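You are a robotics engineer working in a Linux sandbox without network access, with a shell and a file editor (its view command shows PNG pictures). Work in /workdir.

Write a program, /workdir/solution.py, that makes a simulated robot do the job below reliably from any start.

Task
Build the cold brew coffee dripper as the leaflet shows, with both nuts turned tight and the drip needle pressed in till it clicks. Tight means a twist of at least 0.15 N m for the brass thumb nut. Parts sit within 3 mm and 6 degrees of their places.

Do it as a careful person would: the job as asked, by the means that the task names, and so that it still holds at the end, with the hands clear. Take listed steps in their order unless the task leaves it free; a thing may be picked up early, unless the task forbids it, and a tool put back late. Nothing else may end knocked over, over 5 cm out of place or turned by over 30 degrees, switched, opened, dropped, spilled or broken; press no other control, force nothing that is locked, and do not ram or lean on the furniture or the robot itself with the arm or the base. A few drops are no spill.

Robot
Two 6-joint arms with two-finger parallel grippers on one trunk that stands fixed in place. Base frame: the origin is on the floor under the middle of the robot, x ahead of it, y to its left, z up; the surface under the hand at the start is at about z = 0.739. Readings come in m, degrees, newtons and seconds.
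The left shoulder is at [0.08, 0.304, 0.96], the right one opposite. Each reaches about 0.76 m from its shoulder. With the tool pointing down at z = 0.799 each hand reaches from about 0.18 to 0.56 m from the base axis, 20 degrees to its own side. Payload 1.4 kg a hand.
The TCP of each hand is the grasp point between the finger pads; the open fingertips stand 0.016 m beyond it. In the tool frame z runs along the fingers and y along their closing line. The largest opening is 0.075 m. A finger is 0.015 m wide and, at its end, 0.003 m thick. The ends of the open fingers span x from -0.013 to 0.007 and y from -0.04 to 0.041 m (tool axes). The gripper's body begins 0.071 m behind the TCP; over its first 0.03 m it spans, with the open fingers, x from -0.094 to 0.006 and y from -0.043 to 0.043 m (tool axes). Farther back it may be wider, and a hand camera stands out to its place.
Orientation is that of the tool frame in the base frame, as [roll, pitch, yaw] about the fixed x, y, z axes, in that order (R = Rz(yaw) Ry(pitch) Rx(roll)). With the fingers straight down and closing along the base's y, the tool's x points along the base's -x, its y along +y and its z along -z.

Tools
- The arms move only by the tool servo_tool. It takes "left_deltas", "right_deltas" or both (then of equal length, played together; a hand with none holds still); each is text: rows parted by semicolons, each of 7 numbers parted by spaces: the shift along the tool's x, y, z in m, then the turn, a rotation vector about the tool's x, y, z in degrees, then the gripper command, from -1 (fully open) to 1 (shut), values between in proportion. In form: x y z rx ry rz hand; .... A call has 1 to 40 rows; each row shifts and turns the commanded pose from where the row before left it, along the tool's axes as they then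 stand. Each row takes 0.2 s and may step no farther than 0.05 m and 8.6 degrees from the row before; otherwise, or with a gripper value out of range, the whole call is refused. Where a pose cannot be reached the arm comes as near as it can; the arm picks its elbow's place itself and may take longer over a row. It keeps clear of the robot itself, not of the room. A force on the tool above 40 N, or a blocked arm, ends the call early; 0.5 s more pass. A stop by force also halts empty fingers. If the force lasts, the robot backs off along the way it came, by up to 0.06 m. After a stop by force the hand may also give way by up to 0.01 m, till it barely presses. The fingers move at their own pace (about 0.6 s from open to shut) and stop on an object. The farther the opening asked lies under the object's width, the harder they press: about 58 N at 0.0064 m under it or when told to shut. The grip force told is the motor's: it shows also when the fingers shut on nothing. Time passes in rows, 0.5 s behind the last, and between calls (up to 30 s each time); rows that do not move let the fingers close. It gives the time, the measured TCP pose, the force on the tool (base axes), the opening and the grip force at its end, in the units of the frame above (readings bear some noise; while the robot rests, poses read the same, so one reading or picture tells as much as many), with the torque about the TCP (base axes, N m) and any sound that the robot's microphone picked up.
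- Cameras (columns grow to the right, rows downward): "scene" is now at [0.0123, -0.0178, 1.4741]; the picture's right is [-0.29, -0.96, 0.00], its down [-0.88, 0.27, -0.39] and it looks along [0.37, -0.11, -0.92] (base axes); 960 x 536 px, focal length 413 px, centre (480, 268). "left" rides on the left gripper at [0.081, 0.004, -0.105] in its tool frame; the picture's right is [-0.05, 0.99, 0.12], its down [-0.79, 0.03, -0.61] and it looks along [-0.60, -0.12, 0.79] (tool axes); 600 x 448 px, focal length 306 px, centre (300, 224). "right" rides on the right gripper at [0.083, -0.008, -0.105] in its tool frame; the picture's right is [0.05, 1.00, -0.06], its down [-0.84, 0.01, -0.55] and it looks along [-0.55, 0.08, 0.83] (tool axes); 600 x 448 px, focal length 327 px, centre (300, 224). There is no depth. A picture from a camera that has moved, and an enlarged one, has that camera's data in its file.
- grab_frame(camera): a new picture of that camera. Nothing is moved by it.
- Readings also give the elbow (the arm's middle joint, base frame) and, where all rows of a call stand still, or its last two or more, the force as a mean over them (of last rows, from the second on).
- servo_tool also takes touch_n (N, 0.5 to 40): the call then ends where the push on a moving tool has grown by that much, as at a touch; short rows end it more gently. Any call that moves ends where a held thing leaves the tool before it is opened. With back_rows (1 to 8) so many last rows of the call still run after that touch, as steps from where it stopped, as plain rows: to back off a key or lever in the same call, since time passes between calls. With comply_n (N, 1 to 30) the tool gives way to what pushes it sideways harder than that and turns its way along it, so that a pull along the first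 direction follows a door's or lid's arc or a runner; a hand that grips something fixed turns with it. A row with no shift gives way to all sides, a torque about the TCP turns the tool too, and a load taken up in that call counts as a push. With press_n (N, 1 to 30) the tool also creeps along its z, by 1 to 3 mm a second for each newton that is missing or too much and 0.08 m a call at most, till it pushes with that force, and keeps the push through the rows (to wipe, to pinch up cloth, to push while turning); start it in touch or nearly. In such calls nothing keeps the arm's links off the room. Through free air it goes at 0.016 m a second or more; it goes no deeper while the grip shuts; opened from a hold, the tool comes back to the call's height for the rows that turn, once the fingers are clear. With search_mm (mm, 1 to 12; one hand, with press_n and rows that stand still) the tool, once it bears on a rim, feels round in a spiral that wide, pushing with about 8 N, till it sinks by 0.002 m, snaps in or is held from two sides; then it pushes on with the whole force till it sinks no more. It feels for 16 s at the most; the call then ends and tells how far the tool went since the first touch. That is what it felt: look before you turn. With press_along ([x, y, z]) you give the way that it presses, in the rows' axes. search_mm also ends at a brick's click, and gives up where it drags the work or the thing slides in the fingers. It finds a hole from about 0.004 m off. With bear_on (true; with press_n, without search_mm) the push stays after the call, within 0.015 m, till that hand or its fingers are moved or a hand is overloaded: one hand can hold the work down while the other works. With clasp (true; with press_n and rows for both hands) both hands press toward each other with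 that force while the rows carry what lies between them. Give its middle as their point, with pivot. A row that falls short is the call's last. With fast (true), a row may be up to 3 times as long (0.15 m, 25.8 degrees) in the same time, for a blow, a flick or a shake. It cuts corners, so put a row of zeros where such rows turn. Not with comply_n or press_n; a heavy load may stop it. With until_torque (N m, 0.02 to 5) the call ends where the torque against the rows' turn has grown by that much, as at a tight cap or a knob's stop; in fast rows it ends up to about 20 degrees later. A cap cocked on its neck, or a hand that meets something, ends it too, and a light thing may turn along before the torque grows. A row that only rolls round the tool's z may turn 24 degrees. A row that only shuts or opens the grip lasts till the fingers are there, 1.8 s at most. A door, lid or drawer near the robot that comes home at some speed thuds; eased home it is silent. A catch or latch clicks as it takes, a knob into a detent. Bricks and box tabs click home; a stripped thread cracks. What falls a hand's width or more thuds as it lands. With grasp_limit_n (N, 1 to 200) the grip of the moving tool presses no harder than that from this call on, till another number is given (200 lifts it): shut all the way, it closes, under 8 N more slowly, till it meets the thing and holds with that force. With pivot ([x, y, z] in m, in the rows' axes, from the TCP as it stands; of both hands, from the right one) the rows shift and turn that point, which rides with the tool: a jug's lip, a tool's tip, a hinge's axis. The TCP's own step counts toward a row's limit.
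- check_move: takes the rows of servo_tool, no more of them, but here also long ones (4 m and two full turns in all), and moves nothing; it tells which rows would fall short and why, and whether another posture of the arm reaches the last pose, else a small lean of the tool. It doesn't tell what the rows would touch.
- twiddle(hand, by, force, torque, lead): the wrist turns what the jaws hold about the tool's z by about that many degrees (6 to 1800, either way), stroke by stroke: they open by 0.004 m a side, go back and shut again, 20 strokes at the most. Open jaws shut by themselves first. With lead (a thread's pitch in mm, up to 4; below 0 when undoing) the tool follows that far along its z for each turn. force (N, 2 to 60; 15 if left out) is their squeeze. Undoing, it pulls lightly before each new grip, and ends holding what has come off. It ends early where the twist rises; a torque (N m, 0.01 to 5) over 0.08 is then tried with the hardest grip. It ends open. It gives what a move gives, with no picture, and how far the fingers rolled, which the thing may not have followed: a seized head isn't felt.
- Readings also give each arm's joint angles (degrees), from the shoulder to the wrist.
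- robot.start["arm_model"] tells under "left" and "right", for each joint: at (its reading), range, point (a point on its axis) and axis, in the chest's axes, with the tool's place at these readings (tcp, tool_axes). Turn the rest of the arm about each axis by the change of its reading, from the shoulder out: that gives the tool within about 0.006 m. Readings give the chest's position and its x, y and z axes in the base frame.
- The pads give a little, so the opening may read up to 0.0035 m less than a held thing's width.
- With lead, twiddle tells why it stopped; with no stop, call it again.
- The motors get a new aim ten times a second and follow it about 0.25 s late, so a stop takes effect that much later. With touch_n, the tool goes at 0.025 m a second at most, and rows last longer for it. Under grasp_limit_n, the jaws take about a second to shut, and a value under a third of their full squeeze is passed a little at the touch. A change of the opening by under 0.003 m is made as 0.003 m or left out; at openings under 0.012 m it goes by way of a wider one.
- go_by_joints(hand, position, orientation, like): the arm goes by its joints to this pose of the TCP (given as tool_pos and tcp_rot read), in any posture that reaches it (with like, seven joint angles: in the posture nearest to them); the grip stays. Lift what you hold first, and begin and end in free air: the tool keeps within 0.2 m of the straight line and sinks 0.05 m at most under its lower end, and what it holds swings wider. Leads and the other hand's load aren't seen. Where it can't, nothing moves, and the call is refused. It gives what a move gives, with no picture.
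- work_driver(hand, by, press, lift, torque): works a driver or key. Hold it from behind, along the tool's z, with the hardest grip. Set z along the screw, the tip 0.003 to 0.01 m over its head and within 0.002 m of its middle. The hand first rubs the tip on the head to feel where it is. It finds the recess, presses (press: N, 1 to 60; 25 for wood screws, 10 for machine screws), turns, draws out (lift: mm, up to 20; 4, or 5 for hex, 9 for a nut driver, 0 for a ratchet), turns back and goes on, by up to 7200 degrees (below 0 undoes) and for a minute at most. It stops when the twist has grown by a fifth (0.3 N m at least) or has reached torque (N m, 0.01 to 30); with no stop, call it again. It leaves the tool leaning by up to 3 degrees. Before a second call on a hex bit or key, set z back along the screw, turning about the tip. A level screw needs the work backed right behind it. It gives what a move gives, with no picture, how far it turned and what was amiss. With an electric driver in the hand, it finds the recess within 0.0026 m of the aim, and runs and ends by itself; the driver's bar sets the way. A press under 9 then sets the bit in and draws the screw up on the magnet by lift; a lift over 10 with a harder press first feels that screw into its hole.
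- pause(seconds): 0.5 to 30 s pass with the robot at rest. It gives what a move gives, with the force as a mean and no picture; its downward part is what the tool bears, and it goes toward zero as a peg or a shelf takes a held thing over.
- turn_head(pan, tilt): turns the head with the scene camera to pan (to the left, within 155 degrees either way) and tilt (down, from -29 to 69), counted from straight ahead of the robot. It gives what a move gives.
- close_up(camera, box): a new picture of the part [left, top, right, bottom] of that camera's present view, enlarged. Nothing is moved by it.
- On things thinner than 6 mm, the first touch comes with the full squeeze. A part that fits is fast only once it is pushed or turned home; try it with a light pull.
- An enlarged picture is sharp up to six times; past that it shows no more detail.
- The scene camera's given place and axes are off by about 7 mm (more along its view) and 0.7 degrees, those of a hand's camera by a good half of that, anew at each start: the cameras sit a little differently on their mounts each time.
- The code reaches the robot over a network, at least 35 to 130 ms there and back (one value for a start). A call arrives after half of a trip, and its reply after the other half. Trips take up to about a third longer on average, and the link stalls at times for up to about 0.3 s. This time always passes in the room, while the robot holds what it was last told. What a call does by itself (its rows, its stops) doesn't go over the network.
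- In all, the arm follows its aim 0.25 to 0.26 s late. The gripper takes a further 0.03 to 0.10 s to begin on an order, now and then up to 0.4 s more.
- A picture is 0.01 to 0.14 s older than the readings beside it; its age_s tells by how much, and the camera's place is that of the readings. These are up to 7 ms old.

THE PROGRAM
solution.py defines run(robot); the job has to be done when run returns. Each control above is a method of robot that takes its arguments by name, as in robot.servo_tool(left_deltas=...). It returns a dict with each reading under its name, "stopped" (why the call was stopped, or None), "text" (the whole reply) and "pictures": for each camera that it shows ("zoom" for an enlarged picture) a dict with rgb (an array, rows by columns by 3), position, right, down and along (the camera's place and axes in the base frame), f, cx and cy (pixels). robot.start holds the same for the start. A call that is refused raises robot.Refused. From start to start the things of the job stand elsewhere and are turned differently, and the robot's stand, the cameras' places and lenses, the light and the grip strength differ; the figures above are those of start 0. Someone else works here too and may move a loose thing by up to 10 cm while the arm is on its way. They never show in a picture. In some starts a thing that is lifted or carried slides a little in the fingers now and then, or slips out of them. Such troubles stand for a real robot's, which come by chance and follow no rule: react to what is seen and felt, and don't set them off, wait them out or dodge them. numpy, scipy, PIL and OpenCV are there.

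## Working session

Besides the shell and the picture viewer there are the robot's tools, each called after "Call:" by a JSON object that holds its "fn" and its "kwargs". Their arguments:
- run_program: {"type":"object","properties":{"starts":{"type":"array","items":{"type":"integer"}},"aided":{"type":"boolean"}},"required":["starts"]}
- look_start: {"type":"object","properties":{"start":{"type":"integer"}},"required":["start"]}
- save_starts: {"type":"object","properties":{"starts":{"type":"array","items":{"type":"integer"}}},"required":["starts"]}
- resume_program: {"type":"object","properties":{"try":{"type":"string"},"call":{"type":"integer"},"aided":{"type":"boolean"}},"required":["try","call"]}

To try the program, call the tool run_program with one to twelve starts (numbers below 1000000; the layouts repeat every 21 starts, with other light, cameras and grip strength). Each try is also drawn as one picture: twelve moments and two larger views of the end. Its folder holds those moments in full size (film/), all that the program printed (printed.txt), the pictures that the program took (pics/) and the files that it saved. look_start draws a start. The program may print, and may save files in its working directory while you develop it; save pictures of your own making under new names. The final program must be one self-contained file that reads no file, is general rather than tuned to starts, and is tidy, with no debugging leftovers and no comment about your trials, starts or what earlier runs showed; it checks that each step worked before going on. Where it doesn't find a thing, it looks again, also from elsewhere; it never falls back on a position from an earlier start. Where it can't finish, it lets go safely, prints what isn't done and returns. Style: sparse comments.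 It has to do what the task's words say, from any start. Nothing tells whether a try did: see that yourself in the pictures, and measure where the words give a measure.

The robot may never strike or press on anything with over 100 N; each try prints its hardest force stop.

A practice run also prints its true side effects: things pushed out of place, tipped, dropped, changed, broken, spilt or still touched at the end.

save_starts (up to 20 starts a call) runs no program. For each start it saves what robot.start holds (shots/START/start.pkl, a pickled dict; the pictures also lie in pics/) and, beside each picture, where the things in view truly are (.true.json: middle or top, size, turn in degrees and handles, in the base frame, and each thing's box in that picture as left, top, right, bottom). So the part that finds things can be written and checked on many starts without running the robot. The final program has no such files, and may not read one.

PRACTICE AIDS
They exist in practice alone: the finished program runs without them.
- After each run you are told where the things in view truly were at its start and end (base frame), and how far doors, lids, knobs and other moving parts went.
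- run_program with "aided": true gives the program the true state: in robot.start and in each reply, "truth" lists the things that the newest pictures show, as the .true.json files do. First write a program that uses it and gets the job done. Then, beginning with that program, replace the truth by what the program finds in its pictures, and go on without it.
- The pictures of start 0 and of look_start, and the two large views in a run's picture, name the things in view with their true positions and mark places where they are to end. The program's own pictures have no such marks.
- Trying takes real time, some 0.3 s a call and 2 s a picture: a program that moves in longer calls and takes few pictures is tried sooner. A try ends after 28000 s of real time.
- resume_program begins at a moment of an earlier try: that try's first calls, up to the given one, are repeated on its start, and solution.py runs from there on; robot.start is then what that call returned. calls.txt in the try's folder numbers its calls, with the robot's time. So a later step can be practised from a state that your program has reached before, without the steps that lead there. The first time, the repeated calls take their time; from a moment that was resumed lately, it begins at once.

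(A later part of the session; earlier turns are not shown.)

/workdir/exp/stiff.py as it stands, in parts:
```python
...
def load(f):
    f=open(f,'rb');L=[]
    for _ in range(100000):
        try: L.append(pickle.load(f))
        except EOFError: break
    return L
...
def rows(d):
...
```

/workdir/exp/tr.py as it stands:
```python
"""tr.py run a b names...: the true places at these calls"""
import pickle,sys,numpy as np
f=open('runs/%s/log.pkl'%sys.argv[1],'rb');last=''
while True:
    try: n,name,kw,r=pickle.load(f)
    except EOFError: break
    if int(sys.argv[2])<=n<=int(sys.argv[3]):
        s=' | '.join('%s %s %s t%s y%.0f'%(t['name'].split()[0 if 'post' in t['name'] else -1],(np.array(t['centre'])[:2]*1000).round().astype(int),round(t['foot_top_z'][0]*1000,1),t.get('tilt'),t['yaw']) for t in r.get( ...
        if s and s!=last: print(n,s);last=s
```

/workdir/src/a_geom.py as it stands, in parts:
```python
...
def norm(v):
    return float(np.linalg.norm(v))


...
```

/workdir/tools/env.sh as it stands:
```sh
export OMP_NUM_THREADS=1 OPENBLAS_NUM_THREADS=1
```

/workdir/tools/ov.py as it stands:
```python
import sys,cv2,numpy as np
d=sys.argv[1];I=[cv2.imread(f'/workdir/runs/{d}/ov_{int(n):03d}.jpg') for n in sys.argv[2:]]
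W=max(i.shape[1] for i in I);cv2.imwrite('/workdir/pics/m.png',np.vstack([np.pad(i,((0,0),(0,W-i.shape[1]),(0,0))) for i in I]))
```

View /workdir/pics/m.png

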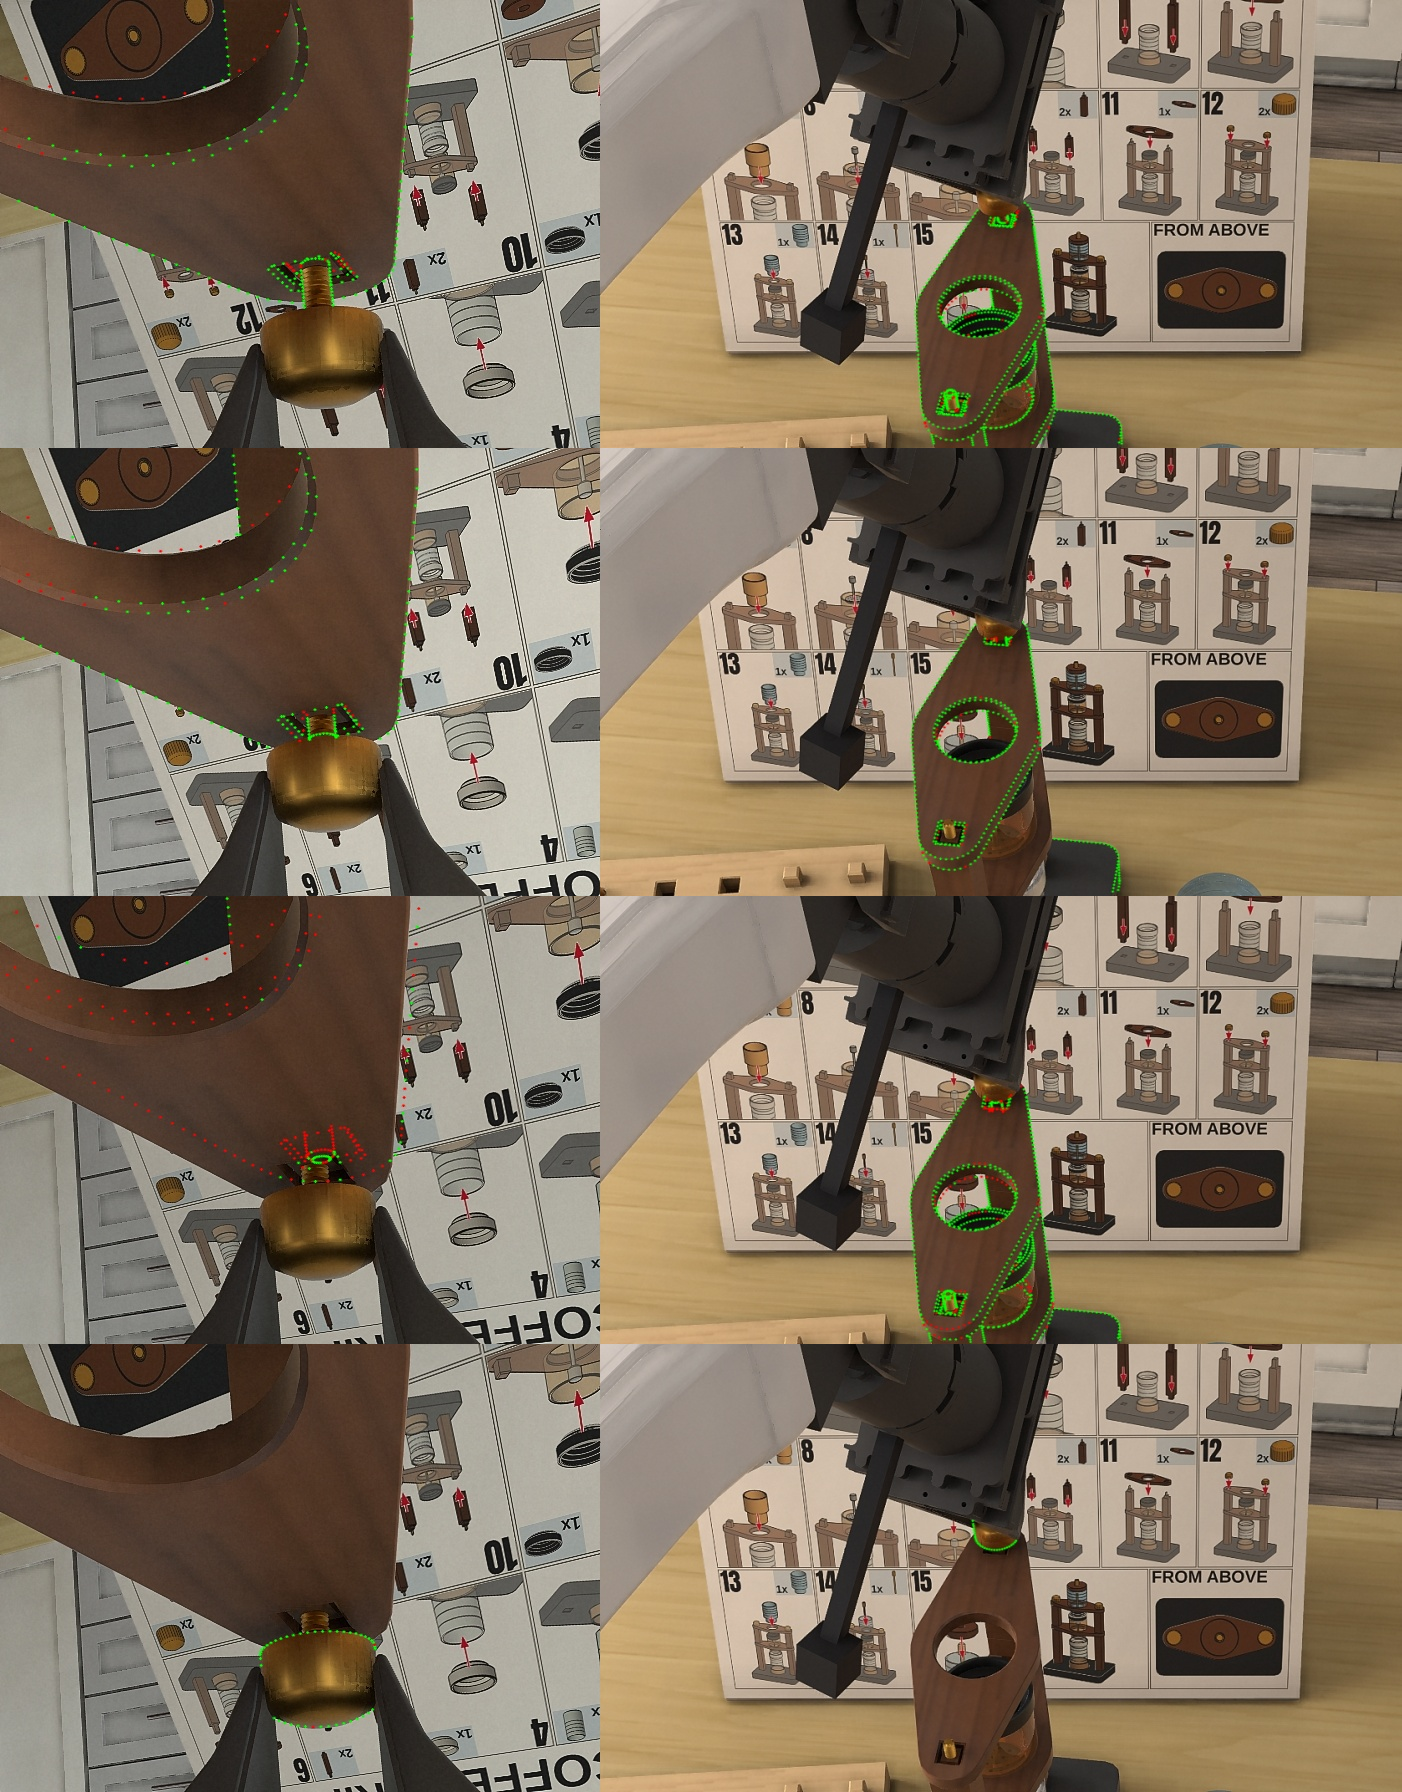

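```bash
cd /workdir && . tools/env.sh && awk -F/ '$1>=486 && $1<=640' runs/050_start461/say.txt | grep -v -e review -e settle | cut -c1-230 | head -90; python exp/tr.py 050_start461 486 640 nut | cut -c1-200 | head -60
```

```text
486/866/1627     sight#152 short,shelf,short,dish,shelf,base 0.81 0.77/370 0.81/574 z2 3 d [0.04 0.25 -0.09]
486/866/1627    truth s 0.955 [0.556, 0.071, 0.749] 104 dish [-0. -1.] [184.3 202.1] t0; filter [-1.  0.] [130.9 181.2] t0; glass [0. 0.] [126.7 189.5] t0; funnel [-1. -2.] [ 93.2 116.2] t0; beaker [-0. -1.] [ 15.7 101.6] t0; cup 
486/866/1627   sway [-0.2 0.46 0.28 -0.04 -0.15 0.84] [-0.12 -1. -0.37 0.17 -0.2 0.22]
486/866/1627   misfit -0.171 [-0.5 0.31 -0. ]
486/866/1627 == checkpoint 13 s 0.9506 table 0.7362 real 1627 cpu 60 {'servo_tool': 1404, 'turn_head': 1, 'pause': 2, 'grab_frame': 11, 'close_up': 132, 'go_by_joints': 5}
486/866/1627    truth s 0.955 [0.556, 0.071, 0.749] 104 dish [-0. -1.] [184.3 202.1] t0; filter [-1.  0.] [130.9 181.2] t0; glass [0. 0.] [126.7 189.5] t0; funnel [-1. -2.] [ 93.2 116.2] t0; beaker [-0. -1.] [ 15.7 101.6] t0; cup 
486/866/1628 plan nut 3.18 left [14. 11. 155. -1. 19. 49.] lean 24 24 home
489/873/1634     sight#153 nut 0.70 0.67 0.69/62 0.89/31 z2 5 d [-0.21 0.63 -0.27]
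493/880/1638  gap 22.6 23.2 [0.37 0.49 0.9 ]
495/886/1645 STOP stopped in row 8 (left hand): the held thing left the tool; the commanded pose is now the measured one
497/887/1646 SETBACK Stopped('stopped in row 8 (left hand): the held thing left the tool; the commanded pose is now the measured one')
508/893/1655 find nut 1.15 (0.93 0.59 0.81) [388. 358.] 1.14 (0.92 0.59 0.81) [392. 346.]
508/893/1656 plan nut inf
508/893/1664 drag nut 94
510/910/1673     sight#154 nut 0.39 0.42 0.52 0.67/49 z2 2 d [-0.76 -8.42 -4.72]
510/910/1673 SETBACK Astray('the nut is no longer where it was')
521/920/1685 find nut 1.15 (0.93 0.59 0.80) [388. 358.] 1.14 (0.92 0.59 0.80) [392. 346.]
522/920/1686     sight#155 short,shelf,short,dish,shelf,base 0.83 0.82/1399 z2 12 d [-0.18 -0.85 -0.02]
522/920/1686    truth s 0.955 [0.556, 0.071, 0.749] 104 dish [-0. -1.] [184.3 202.1] t0; filter [-1.  0.] [130.9 181.2] t0; glass [0. 0.] [126.7 189.5] t0; funnel [-1. -2.] [ 93.2 116.2] t0; beaker [-0. -1.] [ 15.7 101.6] t0; cup 
522/920/1686   sway [-0.03 0.16 -0.02 0.02 -0.03 0.28] [-0.22 -1. -0.42 0.35 -0.3 0.4 ]
522/920/1686 plan nut inf
522/920/1695 drag nut 73
524/938/1704     sight#156 nut 0.44 0.43 0.44 0.58/52 z2 3 d [-4.22 -2.78 5.68]
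524/938/1704 SETBACK Astray('the nut is no longer where it was')
535/947/1715 find nut 1.15 (0.93 0.59 0.81) [388. 358.] 1.14 (0.92 0.59 0.81) [392. 346.]
536/947/1716     sight#157 short,shelf,short,dish,shelf,base 0.83 0.82/1403 z2 2 d [0.03 -0.1 -0.13]
536/947/1716    truth s 0.955 [0.556, 0.071, 0.749] 104 dish [-0. -1.] [184.3 202.1] t0; filter [-1.  0.] [130.9 181.2] t0; glass [0. 0.] [126.7 189.5] t0; funnel [-1. -2.] [ 93.2 116.2] t0; beaker [-0. -1.] [ 15.7 101.6] t0; cup 
536/947/1716   sway [-0.02 0.07 -0.12 0.04 -0.01 0.24] [-0.23 -1.06 -0.47 0.36 -0.28 0.41]
536/947/1716 plan nut inf
536/947/1725 drag nut 62
538/964/1735     sight#158 nut 0.45 0.40 0.52 0.66/57 z2 1 d [-0.56 -2.15 3.38]
548/977/1752 find needle 1.17 (0.86 1.00 0.82) [433. 411.] 0.75 (0.53 1.00 0.48) [423. 407.]
548/977/1753 find nut 1.04 (0.86 0.70 0.83) [392. 353.] lying 1.00 (0.91 0.67 0.88) [391. 341.] lying 0.97 (0.87 0.67 0.83) [392. 353.] lying 0.97 (0.79 0.37 0.82) [392. 370.]
548/977/1753 plan nut inf
548/977/1769 plan nut inf
548/977/1770 plan nut 8.27 left [10. 20. 143. -14. -3. -5.] lean 30 36.3 [0.34 0.22 0.91 0.37 -0.1 0.74]
551/1001/1783     sight#159 nut 0.61 0.61 0.58 0.66/53 0.82/12 z2 2 d [4.06 1.25 -3.59]
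555/1008/1787  gap 23.9 23.8 [-2.23 0.11 0.51]
559/1017/1800     sight#160 nut 0.50 0.50 0.49 0.57/38 0.81/11 z2 3 d [-0.62 0.28 2.35]
562/1022/1807 plan nut 2.9 left [-53. 52. 83. 21. 0. 0.] lean 24 24 home
564/1029/1811     sight#161 nut 0.66 0.63 0.62 0.75/62 z2 19 d [9.93 2.18 1.79]
568/1036/1815  gap 22.2 23.2 [0.3 0.44 -0.2 ]
572/1043/1826     sight#162 short,shelf,short,dish,shelf,base 0.78 0.75 0.71/786 0.81/1167 z2 14 d [-0.26 -1.38 -0.7 ]
572/1043/1826     sight#163 nut 0.68 0.65 0.64 0.67/37 0.89/27 z2 2 d [0.78 0.02 1.11]
576/1048/1833     sight#164 short,shelf,short,dish,shelf,base 0.77 0.75 0.68/679 0.81/1086 z2 12 d [-0.2 0.05 0.95]
576/1048/1833     sight#165 nut 0.65 0.62 0.64 0.61/36 0.88/27 z2 1 d [-0.15 0.09 0.04]
576/1048/1833   lined up [-0.45 -0.13 9.22] 0.716
579/1051/1839     sight#166 short,shelf,short,dish,shelf,base 0.78 0.67/638 0.82/1099 z2 7 d [-0.32 -0.3 0.74]
579/1051/1839     sight#167 nut 0.62 0.61 0.64 0.74/36 0.85/27 z2 1 d [-0.33 0.02 -0.05]
579/1051/1839   lined up [-0.9 0.79 7.11] 2.21
582/1054/1844     sight#168 short,shelf,short,dish,shelf,base 0.78 0.68/665 0.82/1118 z2 5 d [-0.12 -0.02 0.15]
582/1054/1844     sight#169 nut 0.73 0.70 0.82/36 0.84/26 z2 2 d [-0.33 0.13 -0.02]
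582/1054/1844   lined up [-1.25 0.24 9.92] 0.766
583/1056/1848   down 1.5 [2.45 0.24 6.53] [6.9 -2.5 4.7]
587/1059/1857     sight#170 short,shelf,base 0.78 0.72/502 0.83/685 z2 3 d [-0.7 -0.83 0.06]
587/1059/1857   pressed: caught? False True 0.00814
590/1060/1861     sight#171 short,shelf,short,dish,shelf,base 0.78 0.71/787 0.81/1197 z2 4 d [-0.65 -0.1 -0.38]
590/1060/1861     sight#172 nut 0.28 0.62 0.58 0.66/39 0.80/31 z2 3 d [-2.34 0.67 -0.21]
594/1065/1867     sight#173 short,shelf,short,dish,shelf,base 0.78 0.68/652 0.81/1120 z2 7 d [-0.19 -1.4 0.6 ]
594/1065/1867     sight#174 nut 0.48 0.68 0.77/37 0.84/25 z2 1 d [2.04 -0.59 0.56]
594/1065/1867   lined up [1.06 1.05 10.15] 0.696
597/1068/1873     sight#175 short,shelf,short,dish,shelf,base 0.78 0.66/642 0.82/1104 z2 4 d [0.38 0.7 0.62]
597/1068/1873     sight#176 nut 0.73 0.70 0.81/36 0.85/26 z2 1 d [0.07 -0.15 -0.15]
597/1068/1873   lined up [-0.41 0.31 7.15] 0.459
598/1070/1877   down 1.5 [5.65 -0.19 6.39] [7.1 -1.7 7. ]
602/1073/1885     sight#177 short,shelf,base 0.78 0.73/504 0.82/708 z2 4 d [-0.65 -0.95 -0.5 ]
602/1073/1885   pressed: caught? False True 0.0093
605/1075/1889     sight#178 short,shelf,short,dish,shelf,base 0.77 0.69/760 0.80/1195 z2 4 d [0.01 -0.16 0.56]
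605/1075/1889     sight#179 nut 0.62 0.63 0.65 0.74/37 0.89/26 z2 2 d [1.29 0.13 0.06]
609/1079/1895     sight#180 short,shelf,short,dish,shelf,base 0.78 0.68/639 0.82/1075 z2 4 d [-0.28 -0.33 0.71]
609/1079/1896     sight#181 nut 0.50 0.60 0.67 0.77/37 0.88/29 z2 2 d [-1.29 -0.68 -0.22]
609/1079/1896   lined up [-1.25 -0.56 6.81] 2.26
612/1082/1900     sight#182 short,shelf,short,dish,shelf,base 0.78 0.68/673 0.82/1121 z2 2 d [-0.11 -0.14 0.51]
612/1082/1900     sight#183 nut 0.70 0.69 0.75/36 0.86/27 z2 2 d [-0.04 0.21 0.14]
612/1082/1900   lined up [0.84 -0.37 8.96] 0.216
613/1084/1903   down 1.5 [4.04 -0.69 6.52] [9.6 -2.3 6. ]
617/1087/1911     sight#184 short,shelf,base 0.78 0.72/510 0.82/700 z2 2 d [-0.45 -0.63 -0.02]
617/1087/1911   pressed: caught? False True 0.00854
620/1089/1915     sight#185 short,shelf,short,dish,shelf,base 0.78 0.69/758 0.82/1181 z2 3 d [-0.6 -0.76 -0.07]
620/1089/1915     sight#186 nut 0.66 0.67 0.76/37 0.81/29 z2 1 d [-1.13 0.54 0.11]
624/1093/1921     sight#187 short,shelf,short,dish,shelf,base 0.79 0.68/631 0.83/1113 z2 8 d [-0.64 -1.72 0.65]
624/1093/1921     sight#188 nut 0.64 0.69 0.79/36 0.84/26 z2 0 d [1.08 -0.29 0.1 ]
624/1093/1921   lined up [0.02 2.28 9.06] 0.426
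627/1096/1925     sight#189 short,shelf,short,dish,shelf,base 0.78 0.67/637 0.82/1086 z2 3 d [0.38 0.59 0.54]
627/1096/1926     sight#190 nut 0.76 0.83/37 0.90/26 z2 0 d [0.06 0.05 -0.05]
627/1096/1926   lined up [-1.49 1.98 7.38] 0.156
630/1098/1930     sight#191 short,shelf,short,dish,shelf,base 0.78 0.68/708 0.82/1108 z2 3 d [-0.08 -0.21 0.72]
630/1098/1930     sight#192 nut 0.72 0.70 0.79/36 0.84/26 z2 0 d [0.06 -0.05 -0.06]
630/1098/1930   lined up [0.84 0.95 10.24] 0.149
631/1101/1934   down 1.5 [3.21 0.99 5.91] [-7.1 2.3 -2.8]
486 nut [277 382] 736.0 t0 y-129
494 nut [277 382] 754.0 t0 y-129
495 nut [388 353] 730.0 t124 y-88
539 nut [391 353] 731.0 t152 y-71
555 nut [391 354] 731.0 t152 y-71
556 nut [389 354] 747.0 t153 y-71
557 nut [ 369 -103] 751.0 t136 y128
560 nut [ 368 -104] 731.0 t136 y128
561 nut [ 375 -101] 736.0 t180 y134
568 nut [ 375 -102] 736.0 t180 y134
569 nut [ 374 -101] 750.0 t180 y133
570 nut [538 138] 983.0 t180 y167
571 nut [539 138] 983.0 t180 y167
573 nut [537 139] 980.0 t180 y167
574 nut [538 137] 972.0 t180 y167
577 nut [538 138] 970.0 t179 y167
580 nut [538 137] 972.0 t177 y167
583 nut [542 138] 969.0 t175 y168
585 nut [541 138] 975.0 t176 y168
588 nut [539 136] 982.0 t179 y167
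589 nut [538 137] 981.0 t180 y167
591 nut [539 136] 979.0 t178 y167
592 nut [541 138] 972.0 t177 y167
595 nut [539 137] 969.0 t176 y167
598 nut [545 138] 969.0 t175 y168
599 nut [545 138] 967.0 t175 y168
600 nut [544 138] 975.0 t175 y167
603 nut [541 137] 980.0 t177 y167
604 nut [541 137] 981.0 t177 y167
606 nut [538 138] 980.0 t178 y167
607 nut [538 136] 970.0 t178 y167
610 nut [540 137] 971.0 t176 y167
613 nut [543 137] 969.0 t175 y167
614 nut [544 137] 969.0 t175 y167
615 nut [544 137] 975.0 t175 y167
618 nut [538 137] 980.0 t178 y167
619 nut [537 137] 980.0 t178 y167
621 nut [539 137] 978.0 t177 y167
622 nut [539 139] 971.0 t176 y167
623 nut [540 139] 971.0 t176 y167
625 nut [538 139] 969.0 t176 y167
628 nut [540 138] 972.0 t176 y167
631 nut [543 138] 969.0 t175 y167
633 nut [542 138] 972.0 t175 y167
636 nut [540 138] 979.0 t176 y167
639 nut [538 138] 977.0 t176 y167
640 nut [538 136] 971.0 t176 y167
```

```bash
cd /workdir && sed -n 1,100p src/f_find.py; sed -n 150,284p src/c_shapes.py
```

```text
from e_world import *


# ---------------------------------------------------------------- finding things

WORK_AREA = np.array([(0.16, -0.85), (0.86, 0.85)])
SYMMETRY = {'base': np.pi, 'shelf': np.pi, 'rack': np.pi, 'rest': np.pi, 'long': np.pi / 2, 'short': np.pi / 2,
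            'leaflet': 2 * np.pi}
# Brightness, redness and blueness, as logarithms, and how far they stray.
WALNUT = ((4.13, 0.36, -0.42), (0.33, 0.07, 0.14))
BRASS = ((4.5, 0.33, -0.88), (0.33, 0.1, 0.25))
PINE = ((4.75, 0.2, -0.31), (0.4, 0.07, 0.11))
HUES = {
    'base': ((4.23, 0.0, 0.01), (0.25, 0.06, 0.08)), 'dish': ((3.75, 0.03, -0.02), (0.45, 0.09, 0.1)),
    'cup': ((4.3, 0.28, -0.39), (0.6, 0.08, 0.14)), 'beaker': ((4.97, 0.03, -0.2), (0.22, 0.055, 0.08)),
    'funnel': ((4.95, 0.04, -0.06), (0.5, 0.06, 0.08)), 'filter': ((4.88, 0.04, -0.05), (0.28, 0.06, 0.08)),
    'amber': ((4.53, 0.44, -0.64), (0.26, 0.12, 0.33)), 'flask': ((4.75, -0.1, 0.01), (0.24, 0.1, 0.12)),
    'shelf': ((4.36, 0.31, -0.32), (0.22, 0.07, 0.11)), 'lid': ((4.38, 0.32, -0.29), (0.26, 0.07, 0.11)),
    'leaflet': ((5.25, 0.05, -0.08), (0.27, 0.08, 0.09)),
    'long': WALNUT, 'short': WALNUT, 'nut': BRASS, 'needle': BRASS, 'rack': PINE, 'rest': PINE,
}
TABLE_HUE, TABLE_STRAY = (5.07, 0.155, -0.27), (0.25, 0.03, 0.05)
# The share of the table's departure from its usual colour that is due to light and camera.
CAST = (0.7, 0.55, 0.35)
# Where parts are stored, and how many mm their foot is over the table there.
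STORED = {'long': ('rack', 6), 'short': ('rack', 18.8), 'needle': ('rack', 4.7), 'shelf': ('rest', 16)}
SEARCH_ORDER = ('base', 'leaflet', 'shelf', 'long', 'short', 'rack', 'rest', 'needle', 'lid', 'dish', 'cup', 'funnel',
                'amber', 'flask', 'filter', 'nut', 'beaker')
GLASS = ('beaker', 'amber', 'flask')
CLARITY = {'beaker': 0.75, 'amber': 0.72, 'flask': 0.75, 'funnel': 0.8, 'dish': 0.88}
LEAST_MARK = {'beaker': 0.85, 'flask': 0.88, 'amber': 0.9, 'rest': 0.7, 'rack': 0.85}


def grid_over(area, step):
    x, y = np.meshgrid(*[np.arange(a, b + step / 2, step) for a, b in np.transpose(area)])
    return np.c_[x.ravel(), y.ravel(), np.zeros(x.size)]


def around(p, reach):
    return np.array([p[:2] - reach, p[:2] + reach])


def evenly(rows, count):
    return rows[np.linspace(0, len(rows) - 1, min(count, len(rows))).astype(int)]


def turns(stance, period, step):
    return [frame(R=rz(a)) @ stance for a in np.linspace(0, period, int(np.ceil(period / step)), endpoint=False)]


def best_run(rows):
    """The sum, row, start and end of the stretch that adds up to most."""
    sums = rows.cumsum(1)
    gains = sums - np.minimum.accumulate(sums, 1)
    row, end = np.unravel_index(gains.argmax(), gains.shape)
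    return gains[row, end], row, sums[row, :end + 1].argmin(), end


def toppled(kind, size):
    """The ways in which a part can lie on its side."""
    shape, stances = SHAPES[kind], []
    hull = ConvexHull(shape.corners[:, ::2].round(5))
    for (nx, nz, offset), ends in zip(hull.equations, hull.points[hull.simplices, 1]):
        if nx > 0.9 and np.ptp(ends) > 10 * MM and abs(shape.skin[:, 2].mean() - ends.mean()) < np.ptp(ends) / 2 + 4 * MM:
            R = ry(np.arctan2(nx, -nz))
            stances.append(frame(-size * (R @ shape.middle * (1, 1, 0) + UP * offset), R))
    return stances if shape.height > shape.radius else []


class Finder:
    """Searches one picture for things on the table."""

    def __init__(self, world, picture):
        self.world, self.picture, self.maps, self.lenient = world, picture, {}, False
        if world.table_edges is None:
            self.find_table()
        ground = self.table_hues()
        self.bare = self.density(picture.hues - ground, (0, 0, 0), TABLE_STRAY)
        glare = np.clip((ground[..., :1] - 5.25) / 0.15, 0, 1) * np.float32((0, 1, 1))
        self.hues = picture.hues - np.float32(CAST) * (1 - glare) * (ground - np.float32(TABLE_HUE))

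    def find_table(self):
        """Its sides and far edge are the nearest straight lines across which the picture darkens strongly."""
        back, found = inv(self.world.camera(self.picture)), []
        for yaw in np.arange(-14, 14.1, 0.5) * DEG:
            total, edges = 0.0, []
            for turn, stretch in ((np.pi / 2, (-0.7, -0.3)), (-np.pi / 2, (0.3, 0.7)), (0, (-0.5, 0.5))):
                out, far = heading(yaw + turn), np.arange(0.35 if turn else 0.85, 1.1, 0.004)
                P = far[:, None, None] * out + np.linspace(*stretch, 40)[:, None] * np.cross(UP, out) + UP * self.world.table
                light = self.lookup(self.picture.hues, apply(back, P))[..., 0]
                drop = np.clip(light[:-3] - light[3:], -0.4, 0.4).mean(1)
                total += drop.max()
                edges.append((*out[:2], -far[np.argmax(drop >= 0.65 * drop.max()) + 2]))
            found.append((total, edges))
        self.world.table_edges = np.array(max(found)[1])

    def table_hues(self):
        """The table's own colour, which changes smoothly over the picture."""
        world, picture = self.world, self.picture
        hues = cv2.resize(picture.hues, (96, 48), interpolation=cv2.INTER_AREA)
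        return np.vstack([edges[edges[:, 2] < self.centre[2] - SLACK], np.c_[self.centre + contour * self.axes, along]])

    def hides(self, P, eye):
        return super().hides(P, eye) & ((P[:, 2] < self.centre[2]) | (np.linalg.norm((P - self.centre) / self.axes, axis=1) > 1.1))


class Solid:
    """The convex hull of corners in mm, with those of its edges that show well."""

    def __init__(self, corners, lines=()):
        self.corners = np.array(corners, float) * MM
        planes = np.unique(ConvexHull(self.corners).equations.round(7), axis=0)
        self.normals, self.offsets = planes[:, :3], -planes[:, 3]
        rows = [np.zeros((0, 6))]
        for a, b, count in lines:
            a, b, t = np.multiply(a, MM), np.multiply(b, MM), (np.arange(count)[:, None] + 0.5) / count
            rows.append(np.c_[a + t * (b - a), np.tile(unit(b - a), (count, 1))])
        self.lines = np.vstack(rows)

    def edges(self, eye):
        return self.lines

    def hides(self, P, eye):
        t0, t1 = clip_planes(P, eye - P, self.normals, self.offsets - SLACK)
        return np.minimum(t1, 1) > np.maximum(t0, 0)

    def distance(self, P):
        return np.max(P @ self.normals.T - self.offsets, 1)


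class Balls:
    def __init__(self, balls):
        self.centres, self.radii = balls[:, :3], balls[:, 3]
        self.corners = np.vstack([self.centres + np.outer(self.radii, 1.8 * d) for d in np.r_[np.eye(3), -np.eye(3)]])

    def hides(self, P, eye):
        way, to = P - eye, self.centres - eye
        length = np.linalg.norm(way, axis=1, keepdims=True)
        along = way @ to.T / length
        return np.any((np.sum(to * to, 1) - along ** 2 < self.radii ** 2) & (along > 0) & (along < length), 1)

    def distance(self, P):
        return np.min(np.linalg.norm(P[:, None] - self.centres, axis=2) - self.radii, 1)


class Shape:
    """A union of pieces, with its origin in the middle of its foot."""

    def __init__(self, *pieces):
        self.pieces = pieces
        self.corners = np.vstack([p.corners for p in pieces])
        self.low, self.high = self.corners.min(0), self.corners.max(0)
        self.height = self.high[2]
        self.radius = np.linalg.norm(self.corners[:, :2], axis=1).max()
        self.middle = (self.low + self.high) / 2
        self.reach = np.linalg.norm(self.corners - self.middle, axis=1).max()

    def edges(self, eye):
        """Rows of point and direction along every edge."""
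        return np.vstack([p.edges(eye) for p in self.pieces])

    def hides(self, P, eye):
        way, to = unit(P - eye), self.middle - eye
        near = np.flatnonzero(to @ to - (way @ to) ** 2 < self.reach ** 2)
        hidden = np.zeros(len(P), bool)
        for piece in self.pieces if len(near) else ():
            hidden[near] |= piece.hides(P[near], eye)
        return hidden

    def distance(self, P):
        return np.min([p.distance(P) for p in self.pieces], 0)

    @cached_property
    def skin(self):
        """Points spread over the surface."""
        counts = np.minimum(np.ceil((self.high - self.low) / (1.5 * MM)).astype(int) + 1, 70)
        axes = [np.linspace(a, b, n) for a, b, n in zip(self.low, self.high, counts)]
        P = np.stack(np.meshgrid(*axes), -1).reshape(-1, 3)
        P = P[np.random.default_rng(0).permutation(len(P))[:30000]]
        inner = np.all([self.distance(P + d * 1.6 * MM) < 1e-6 for d in np.r_[np.eye(3), -np.eye(3)]], 0)
        P = np.vstack([self.corners, P[(self.distance(P) < 1e-6) & ~inner]])
        return P[np.unique(np.round(P / (10 * MM)), axis=0, return_index=True)[1]]


def turned(*profile):
    return Wall(None, profile)


def square(*profile, x=0):
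    return Wall([(1, -1), (1, 1), (-1, 1), (-1, -1)], profile, (x, 0), sharp=True)


def block(length, width, height, y=0):
    outline = np.array([(1, -1), (1, 1), (-1, 1), (-1, -1)]) * (length / 2, width / 2)
    return Piece(Wall(outline, [(1, 0), (1, height)], (0, y), sharp=True), step=4 * MM)


def plate(discs, height, facets):
    a = np.arange(facets) * 2 * np.pi / facets
    points = np.vstack([np.c_[x + r * np.cos(a), y + r * np.sin(a)] for x, y, r in discs])
    return Wall(points[ConvexHull(points).vertices], [(1, 0), (1, height)])


SPAN = 72
SHAPES = {
    'base': Shape(Piece(plate([(x, y, 14) for x in (-86, 86) for y in (-48, 48)], 26, 16),
                        turned((30.5, 12), (30.5, 25), (31.5, 26)),
                        *[square((6.3, 12), (6.3, 25), (7.3, 26), x=x) for x in (-SPAN, SPAN)], step=3 * MM)),
    'shelf': Shape(Piece(plate([(0, 0, 36), (SPAN, 0, 17), (-SPAN, 0, 17)], 10, 24),
                         turned((22.5, 0), (22.5, 9), (23.5, 10)),
                         *[square((6.6, 0), (6.6, 9), (7.6, 10), x=x) for x in (-SPAN, SPAN)], step=3 * MM)),
    'cup': Shape(Piece(turned((29, 0), (30, 1), (30, 31.8)), turned((26.6, 4), (26.6, 31), (27.6, 31.8)))),
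    'beaker': Shape(Piece(turned((24.2, 0), (26, 2), (26, 84.7)), turned((23, 4), (23, 84.7)),
                          clear=True, rings=(35, 47, 59, 71))),
    'funnel': Shape(Piece(turned((20.4, 0), (22.4, 2), (22.4, 8), (28, 8), (28, 22.7)),
                          turned((2.7, 0), (2.7, 3), (19.2, 3), (19.2, 11), (25, 15), (25.3, 22.7)))),
    'long': Shape(Piece(square((5, 0), (6, 1), (6, 13), (11, 13), (11, 132), (6, 132), (6, 154), (5, 155)), step=3 * MM)),
    'amber': Shape(Piece(turned((20.2, 0), (22, 2), (22, 28), (27, 28), (27, 62.7)),
                         turned((18.8, 4), (18.8, 31), (24, 34), (24, 62.7)), clear=True)),
    'filter': Shape(Piece(turned((17, 0), (18, 1), (18, 4), (2, 4), (2, 37), (6, 39), (6, 49), (5, 50)))),
    'dish': Shape(Piece(turned((22, 0), (23.4, 1.5), (23.4, 6), (28, 6), (28, 17.7)),
                        turned((20.3, 2.6), (20.3, 9), (25.6, 12), (25.6, 17.7)))),
    'short': Shape(Piece(square((11, 0), (11, 70), (6, 70), (6, 77), (5, 78)), square((6.4, 0), (6.4, 14))),
                   Piece(turned((3, 78), (3, 89), (2, 90)), step=0.7 * MM)),
    'nut': Shape(Domed(12.5, 11, 16)),
    'flask': Shape(Piece(turned((20.2, 0), (22, 2), (22, 22), (30, 22), (30, 76.6)),
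                         turned((19, 3), (19, 25), (27, 28), (27, 76.6)), clear=True, rings=(35.7, 46, 56.5, 67)),
                   Piece(turned((7.8, 3), (7.8, 16)), turned((3, 3), (3, 12), (6, 16)))),
    'needle': Shape(Piece(turned((1.5, 0), (3, 2), (3, 80.5), (6.3, 80.5), (6.3, 98), (4.4, 100)))),
    'lid': Shape(Piece(turned((24.8, 0), (26.4, 1.6), (26.4, 6), (30, 6), (30, 15), (29, 16)),
                       turned((9.2, 0), (7.7, 1.4), (7.7, 16)))),
    'rack': Shape(block(220, 60, 18.8)),
    'rest': Shape(block(184, 10.5, 15.5, -40), block(184, 10.5, 15.5, 40), block(10.5, 69.5, 6)),
    'leaflet': Shape(Solid([(x, y, z) for y in (-226, 226) for x, z in ((-2, 0), (156, 274), (175, 0))])),
}
```

```bash
cd /workdir && . tools/env.sh && cat > exp/slips.py <<'EOF'
import pickle,glob,numpy as np,os
for d in sorted(glob.glob('runs/0[2-9]*')):
    f=d+'/log.pkl'
    if not os.path.exists(f): continue
    f=open(f,'rb');rows=[]
    while True:
        try: rows.append(pickle.load(f))
        except Exception: break
    for i,(n,name,kw,r) in enumerate(rows):
        if r.get('stopped') and 'left the tool' in r['stopped']:
            h='left' if 'left hand' in r['stopped'] else 'right'
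            p=np.array(r[h+'_tool_pos']);prev=[x for x in rows[:i] if h+'_tool_pos' in x[3]]
            p0=np.array(prev[-1][3][h+'_tool_pos'])
            before={(t['name'],tuple(np.round(t['centre'],2))) for x in rows[max(0,i-12):i] for t in x[3].get('truth') or []}
            new=[(t['name'],t['centre'],t.get('tilt')) for x in rows[i:i+3] for t in x[3].get('truth') or [] if (t['name'],tuple(np.round(t['centre'],2))) not in before and np.linalg.norm(np.array(t['centre'])[:2]-p[:2])<.15]
            print(d,n,len(rows),r['stopped'][:20],'from',p0.round(3),'at',p.round(3),'%.3f'%np.linalg.norm(p-p0),new[-1:] )
EOF
timeout 300 python exp/slips.py; ls runs | wc -l
```

```text
runs/024_start2 410 80 stopped in row 15 (r from [ 0.36 -0.02  1.01] at [ 0.348 -0.013  1.018] 0.016 [('brass thumb nut', [0.381, -0.021, 0.992], 4)]
runs/027_start2 429 100 stopped in row 7 (ri from [ 0.286 -0.486  0.795] at [ 0.399 -0.422  0.836] 0.136 [('brass thumb nut', [0.353, -0.439, 0.752], 0)]
runs/033_start220 391 842 stopped in row 8 (ri from [ 0.547 -0.182  0.78 ] at [ 0.571 -0.046  0.89 ] 0.177 []
runs/034_start223 626 666 stopped in row 8 (le from [0.478 0.396 0.788] at [0.491 0.258 0.91 ] 0.185 [('flask lid', [0.501, 0.294, 0.75], 0)]
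runs/034_start224 393 612 stopped in row 9 (le from [ 0.188 -0.002  1.003] at [ 0.188 -0.     1.002] 0.002 [('shower dish', [0.253, 0.063, 0.936], 2)]
runs/038_start321 217 277 stopped in row 6 (le from [0.705 0.472 0.832] at [0.667 0.384 0.932] 0.138 [('amber grounds glass', [0.647, 0.369, 0.776], 79)]
runs/040_start320 536 1077 stopped in row 19 (r from [ 0.436 -0.129  0.986] at [ 0.428 -0.12   0.986] 0.012 [('brass thumb nut', [0.449, -0.137, 0.972], 5)]
runs/040_start320 595 1077 stopped in row 19 (r from [ 0.437 -0.129  0.986] at [ 0.428 -0.123  0.987] 0.011 [('brass thumb nut', [0.45, -0.131, 0.972], 7)]
runs/040_start320 836 1077 stopped in row 14 (r from [ 0.438 -0.129  0.988] at [ 0.427 -0.128  0.988] 0.011 [('brass thumb nut', [0.452, -0.131, 0.971], 7)]
runs/040_start320 978 1077 stopped in row 14 (r from [ 0.437 -0.128  0.988] at [ 0.426 -0.129  0.988] 0.011 [('brass thumb nut', [0.45, -0.13, 0.971], 6)]
runs/040_start323 429 637 stopped in row 6 (le from [0.42  0.091 0.787] at [0.396 0.113 0.875] 0.094 []
runs/041_start423 61 777 stopped in row 5 (le from [0.388 0.363 0.822] at [0.377 0.361 0.87 ] 0.050 []
runs/041_start423 310 777 stopped in row 7 (ri from [0.278 0.087 0.798] at [0.301 0.108 0.921] 0.127 []
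runs/043_start450 221 468 stopped in row 7 (ri from [ 0.617 -0.28   0.835] at [ 0.62  -0.132  0.903] 0.163 [('amber grounds glass', [0.646, -0.273, 0.776], 79)]
runs/049_start453 170 664 stopped in row 8 (le from [ 0.458 -0.019  0.786] at [0.371 0.073 0.926] 0.189 [('dripper shelf', [0.413, 0.02, 0.752], 14)]
runs/050_start461 495 1099 stopped in row 8 (le from [0.273 0.378 0.774] at [0.411 0.327 0.863] 0.172 [('brass thumb nut', [0.388, 0.353, 0.747], 124)]
102
```

```bash
cd /workdir && . tools/env.sh && python tools/ov.py 050_start461 153 154 159 161 163; sed -n 1,150p src/c_shapes.py
```

```text
from b_kin import *


# ---------------------------------------------------------------- shapes

SLACK = 0.05 * MM


class Wall:
    """A convex outline, scaled along an upward profile of (size, height) corners in mm."""

    def __init__(self, outline, profile, centre=(0, 0), sharp=False):
        self.round = outline is None
        if self.round:
            a = np.arange(48) * np.pi / 24
            outline = np.c_[np.cos(a), np.sin(a)]
        self.outline = np.asarray(outline, float)
        self.profile = np.array(profile, float) * MM
        self.centre = np.array(centre, float) * MM
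        self.sharp = sharp
        self.sides = np.roll(self.outline, -1, 0) - self.outline
        self.normals = unit(self.sides[:, ::-1] * (1, -1))
        self.offsets = np.sum(self.normals * self.outline, 1)

    def sizes_at(self, z):
        for (a, z0), (b, z1) in zip(self.profile, self.profile[1:]):
            if z0 < z < z1:
                return a, b
        return None

    def loop(self, size, z, step):
        ends = np.cumsum(np.linalg.norm(self.sides, axis=1))
        count = 4 * max(6, int(ends[-1] * size / step / 4))
        at = (np.arange(count) + 0.5) * ends[-1] / count
        k = np.searchsorted(ends, at)
        along = unit(self.sides[k])
        xy = (self.outline[k] + self.sides[k] - along * (ends[k] - at)[:, None]) * size + self.centre
        return np.c_[xy, np.full(count, z), along, np.zeros(count)]

    def uprights(self, eye, step):
        """Upright edges: a sharp outline's corners, or else the two contours seen from the eye."""
        found = []
        to_eye = eye[:2] - self.centre
        for (a, z0), (b, z1) in zip(self.profile, self.profile[1:]):
            if z1 - z0 < 2.5 * MM:
                continue
            if self.sharp:
                spots = self.outline
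            elif self.round:
                cos = (a + (b - a) * (eye[2] - z0) / (z1 - z0)) / (norm(to_eye) + 1e-9)
                if abs(cos) > 0.97:
                    continue
                angles = np.arctan2(to_eye[1], to_eye[0]) + np.arccos(cos) * np.array([-1, 1])
                spots = np.c_[np.cos(angles), np.sin(angles)]
            else:
                facing = self.normals @ to_eye > self.offsets * a
                spots = self.outline[facing != np.roll(facing, 1)]
            count = max(2, int((z1 - z0) / step))
            t = (np.arange(count)[:, None] + 0.5) / count
            for spot in spots:
                low, high = np.r_[spot * a + self.centre, z0], np.r_[spot * b + self.centre, z1]
                found.append(np.c_[low + t * (high - low), np.tile(unit(high - low), (count, 1))])
        return found

    def outside(self, xy, size):
        """Signed distance of points from the outline."""
        if self.round:
            return np.linalg.norm(xy - self.centre, axis=-1) - size
        return np.max((xy - self.centre) @ self.normals.T - self.offsets * size, -1)

    def clip(self, start, way, size):
        """The stretch of each line that runs inside the outline."""
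        start = start - self.centre
        if not self.round:
            return clip_planes(start, way, self.normals, self.offsets * size - SLACK)
        a, b = np.sum(way * way, 1) + 1e-15, np.sum(start * way, 1)
        root = b * b - a * (np.sum(start * start, 1) - (size - SLACK) ** 2)
        half = np.where(root > 0, np.sqrt(np.abs(root)), -1.0)
        return (-b - half) / a, (-b + half) / a


def clip_planes(start, way, normals, offsets):
    rate = way @ normals.T
    rate[np.abs(rate) < 1e-12] = 1e-12
    t = (offsets - start @ normals.T) / rate
    return np.where(rate < 0, t, -np.inf).max(1), np.where(rate > 0, t, np.inf).min(1)


class Piece:
    """One outer wall less the walls of its holes."""

    def __init__(self, outer, *holes, clear=False, rings=(), step=2 * MM):
        self.outer, self.clear, self.step = outer, clear, step
        self.walls = (outer,) + holes
        loops = [w.loop(size, z, step) for w in self.walls for size, z in w.profile]
        loops += [outer.loop(outer.profile[-1, 0], z * MM, 2 * step) for z in rings]
        self.loops = np.vstack(loops)
        self.corners = np.vstack([np.c_[outer.outline * size + outer.centre, np.full(len(outer.outline), z)]
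                                  for size, z in outer.profile])
        levels = np.unique(np.concatenate([w.profile[:, 1] for w in self.walls]))
        self.slabs = []
        for z0, z1 in zip(levels, levels[1:]):
            z = (z0 + z1) / 2
            self.slabs.append((z0, z1, outer.sizes_at(z), [(h, h.sizes_at(z)) for h in holes if h.sizes_at(z)]))

    def edges(self, eye):
        return np.vstack([self.loops] + [e for w in self.walls for e in w.uprights(eye, self.step)])

    def hides(self, P, eye):
        hidden = np.zeros(len(P), bool)
        way = eye - P
        way[np.abs(way[:, 2]) < 1e-9, 2] = 1e-9
        for z0, z1, sizes, holes in () if self.clear else self.slabs:
            ta, tb = (z0 + SLACK - P[:, 2]) / way[:, 2], (z1 - SLACK - P[:, 2]) / way[:, 2]
            t0, t1 = self.outer.clip(P[:, :2], way[:, :2], min(sizes))
            t0 = np.maximum(np.maximum(t0, np.minimum(ta, tb)), 0)
            t1 = np.minimum(np.minimum(t1, np.maximum(ta, tb)), 1)
            k = np.flatnonzero((t1 > t0) & ~hidden)
            for hole, widths in holes:
                if len(k):
                    ends = [hole.outside(P[k, :2] + t[k, None] * way[k, :2], max(widths)) for t in (t0, t1)]
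                    k = k[np.maximum(*ends) > SLACK]
            hidden[k] = True
        return hidden

    def distance(self, P):
        nearest = np.full(len(P), np.inf)
        for z0, z1, sizes, holes in self.slabs:
            aside = self.outer.outside(P[:, :2], max(sizes))
            for hole, widths in holes:
                aside = np.maximum(aside, -hole.outside(P[:, :2], min(widths)))
            above = np.maximum(z0 - P[:, 2], P[:, 2] - z1)
            nearest = np.minimum(nearest, np.where((aside > 0) & (above > 0), np.hypot(aside, above), np.maximum(aside, above)))
        return nearest


class Domed(Piece):
    """A cylinder with a rounded top, of which only the contour shows."""

    def __init__(self, radius, side, height):
        super().__init__(turned((radius, 0), (radius, side), (0.7 * radius, height)), step=1.5 * MM)
        self.centre, self.axes = UP * side * MM, np.array([radius, radius, height - side]) * MM

    def edges(self, eye):
        edges, to_eye = super().edges(eye), (eye - self.centre) / self.axes
        across = unit(np.cross(to_eye, UP))
        axes, a = np.array([across, np.cross(across, unit(to_eye))]), np.linspace(0.1, np.pi - 0.1, 22)
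        contour = to_eye / (to_eye @ to_eye) + np.c_[np.cos(a), np.sin(a)] @ axes
        along = unit(np.c_[-np.sin(a), np.cos(a)] @ axes * self.axes)
        return np.vstack([edges[edges[:, 2] < self.centre[2] - SLACK], np.c_[self.centre + contour * self.axes, along]])
```

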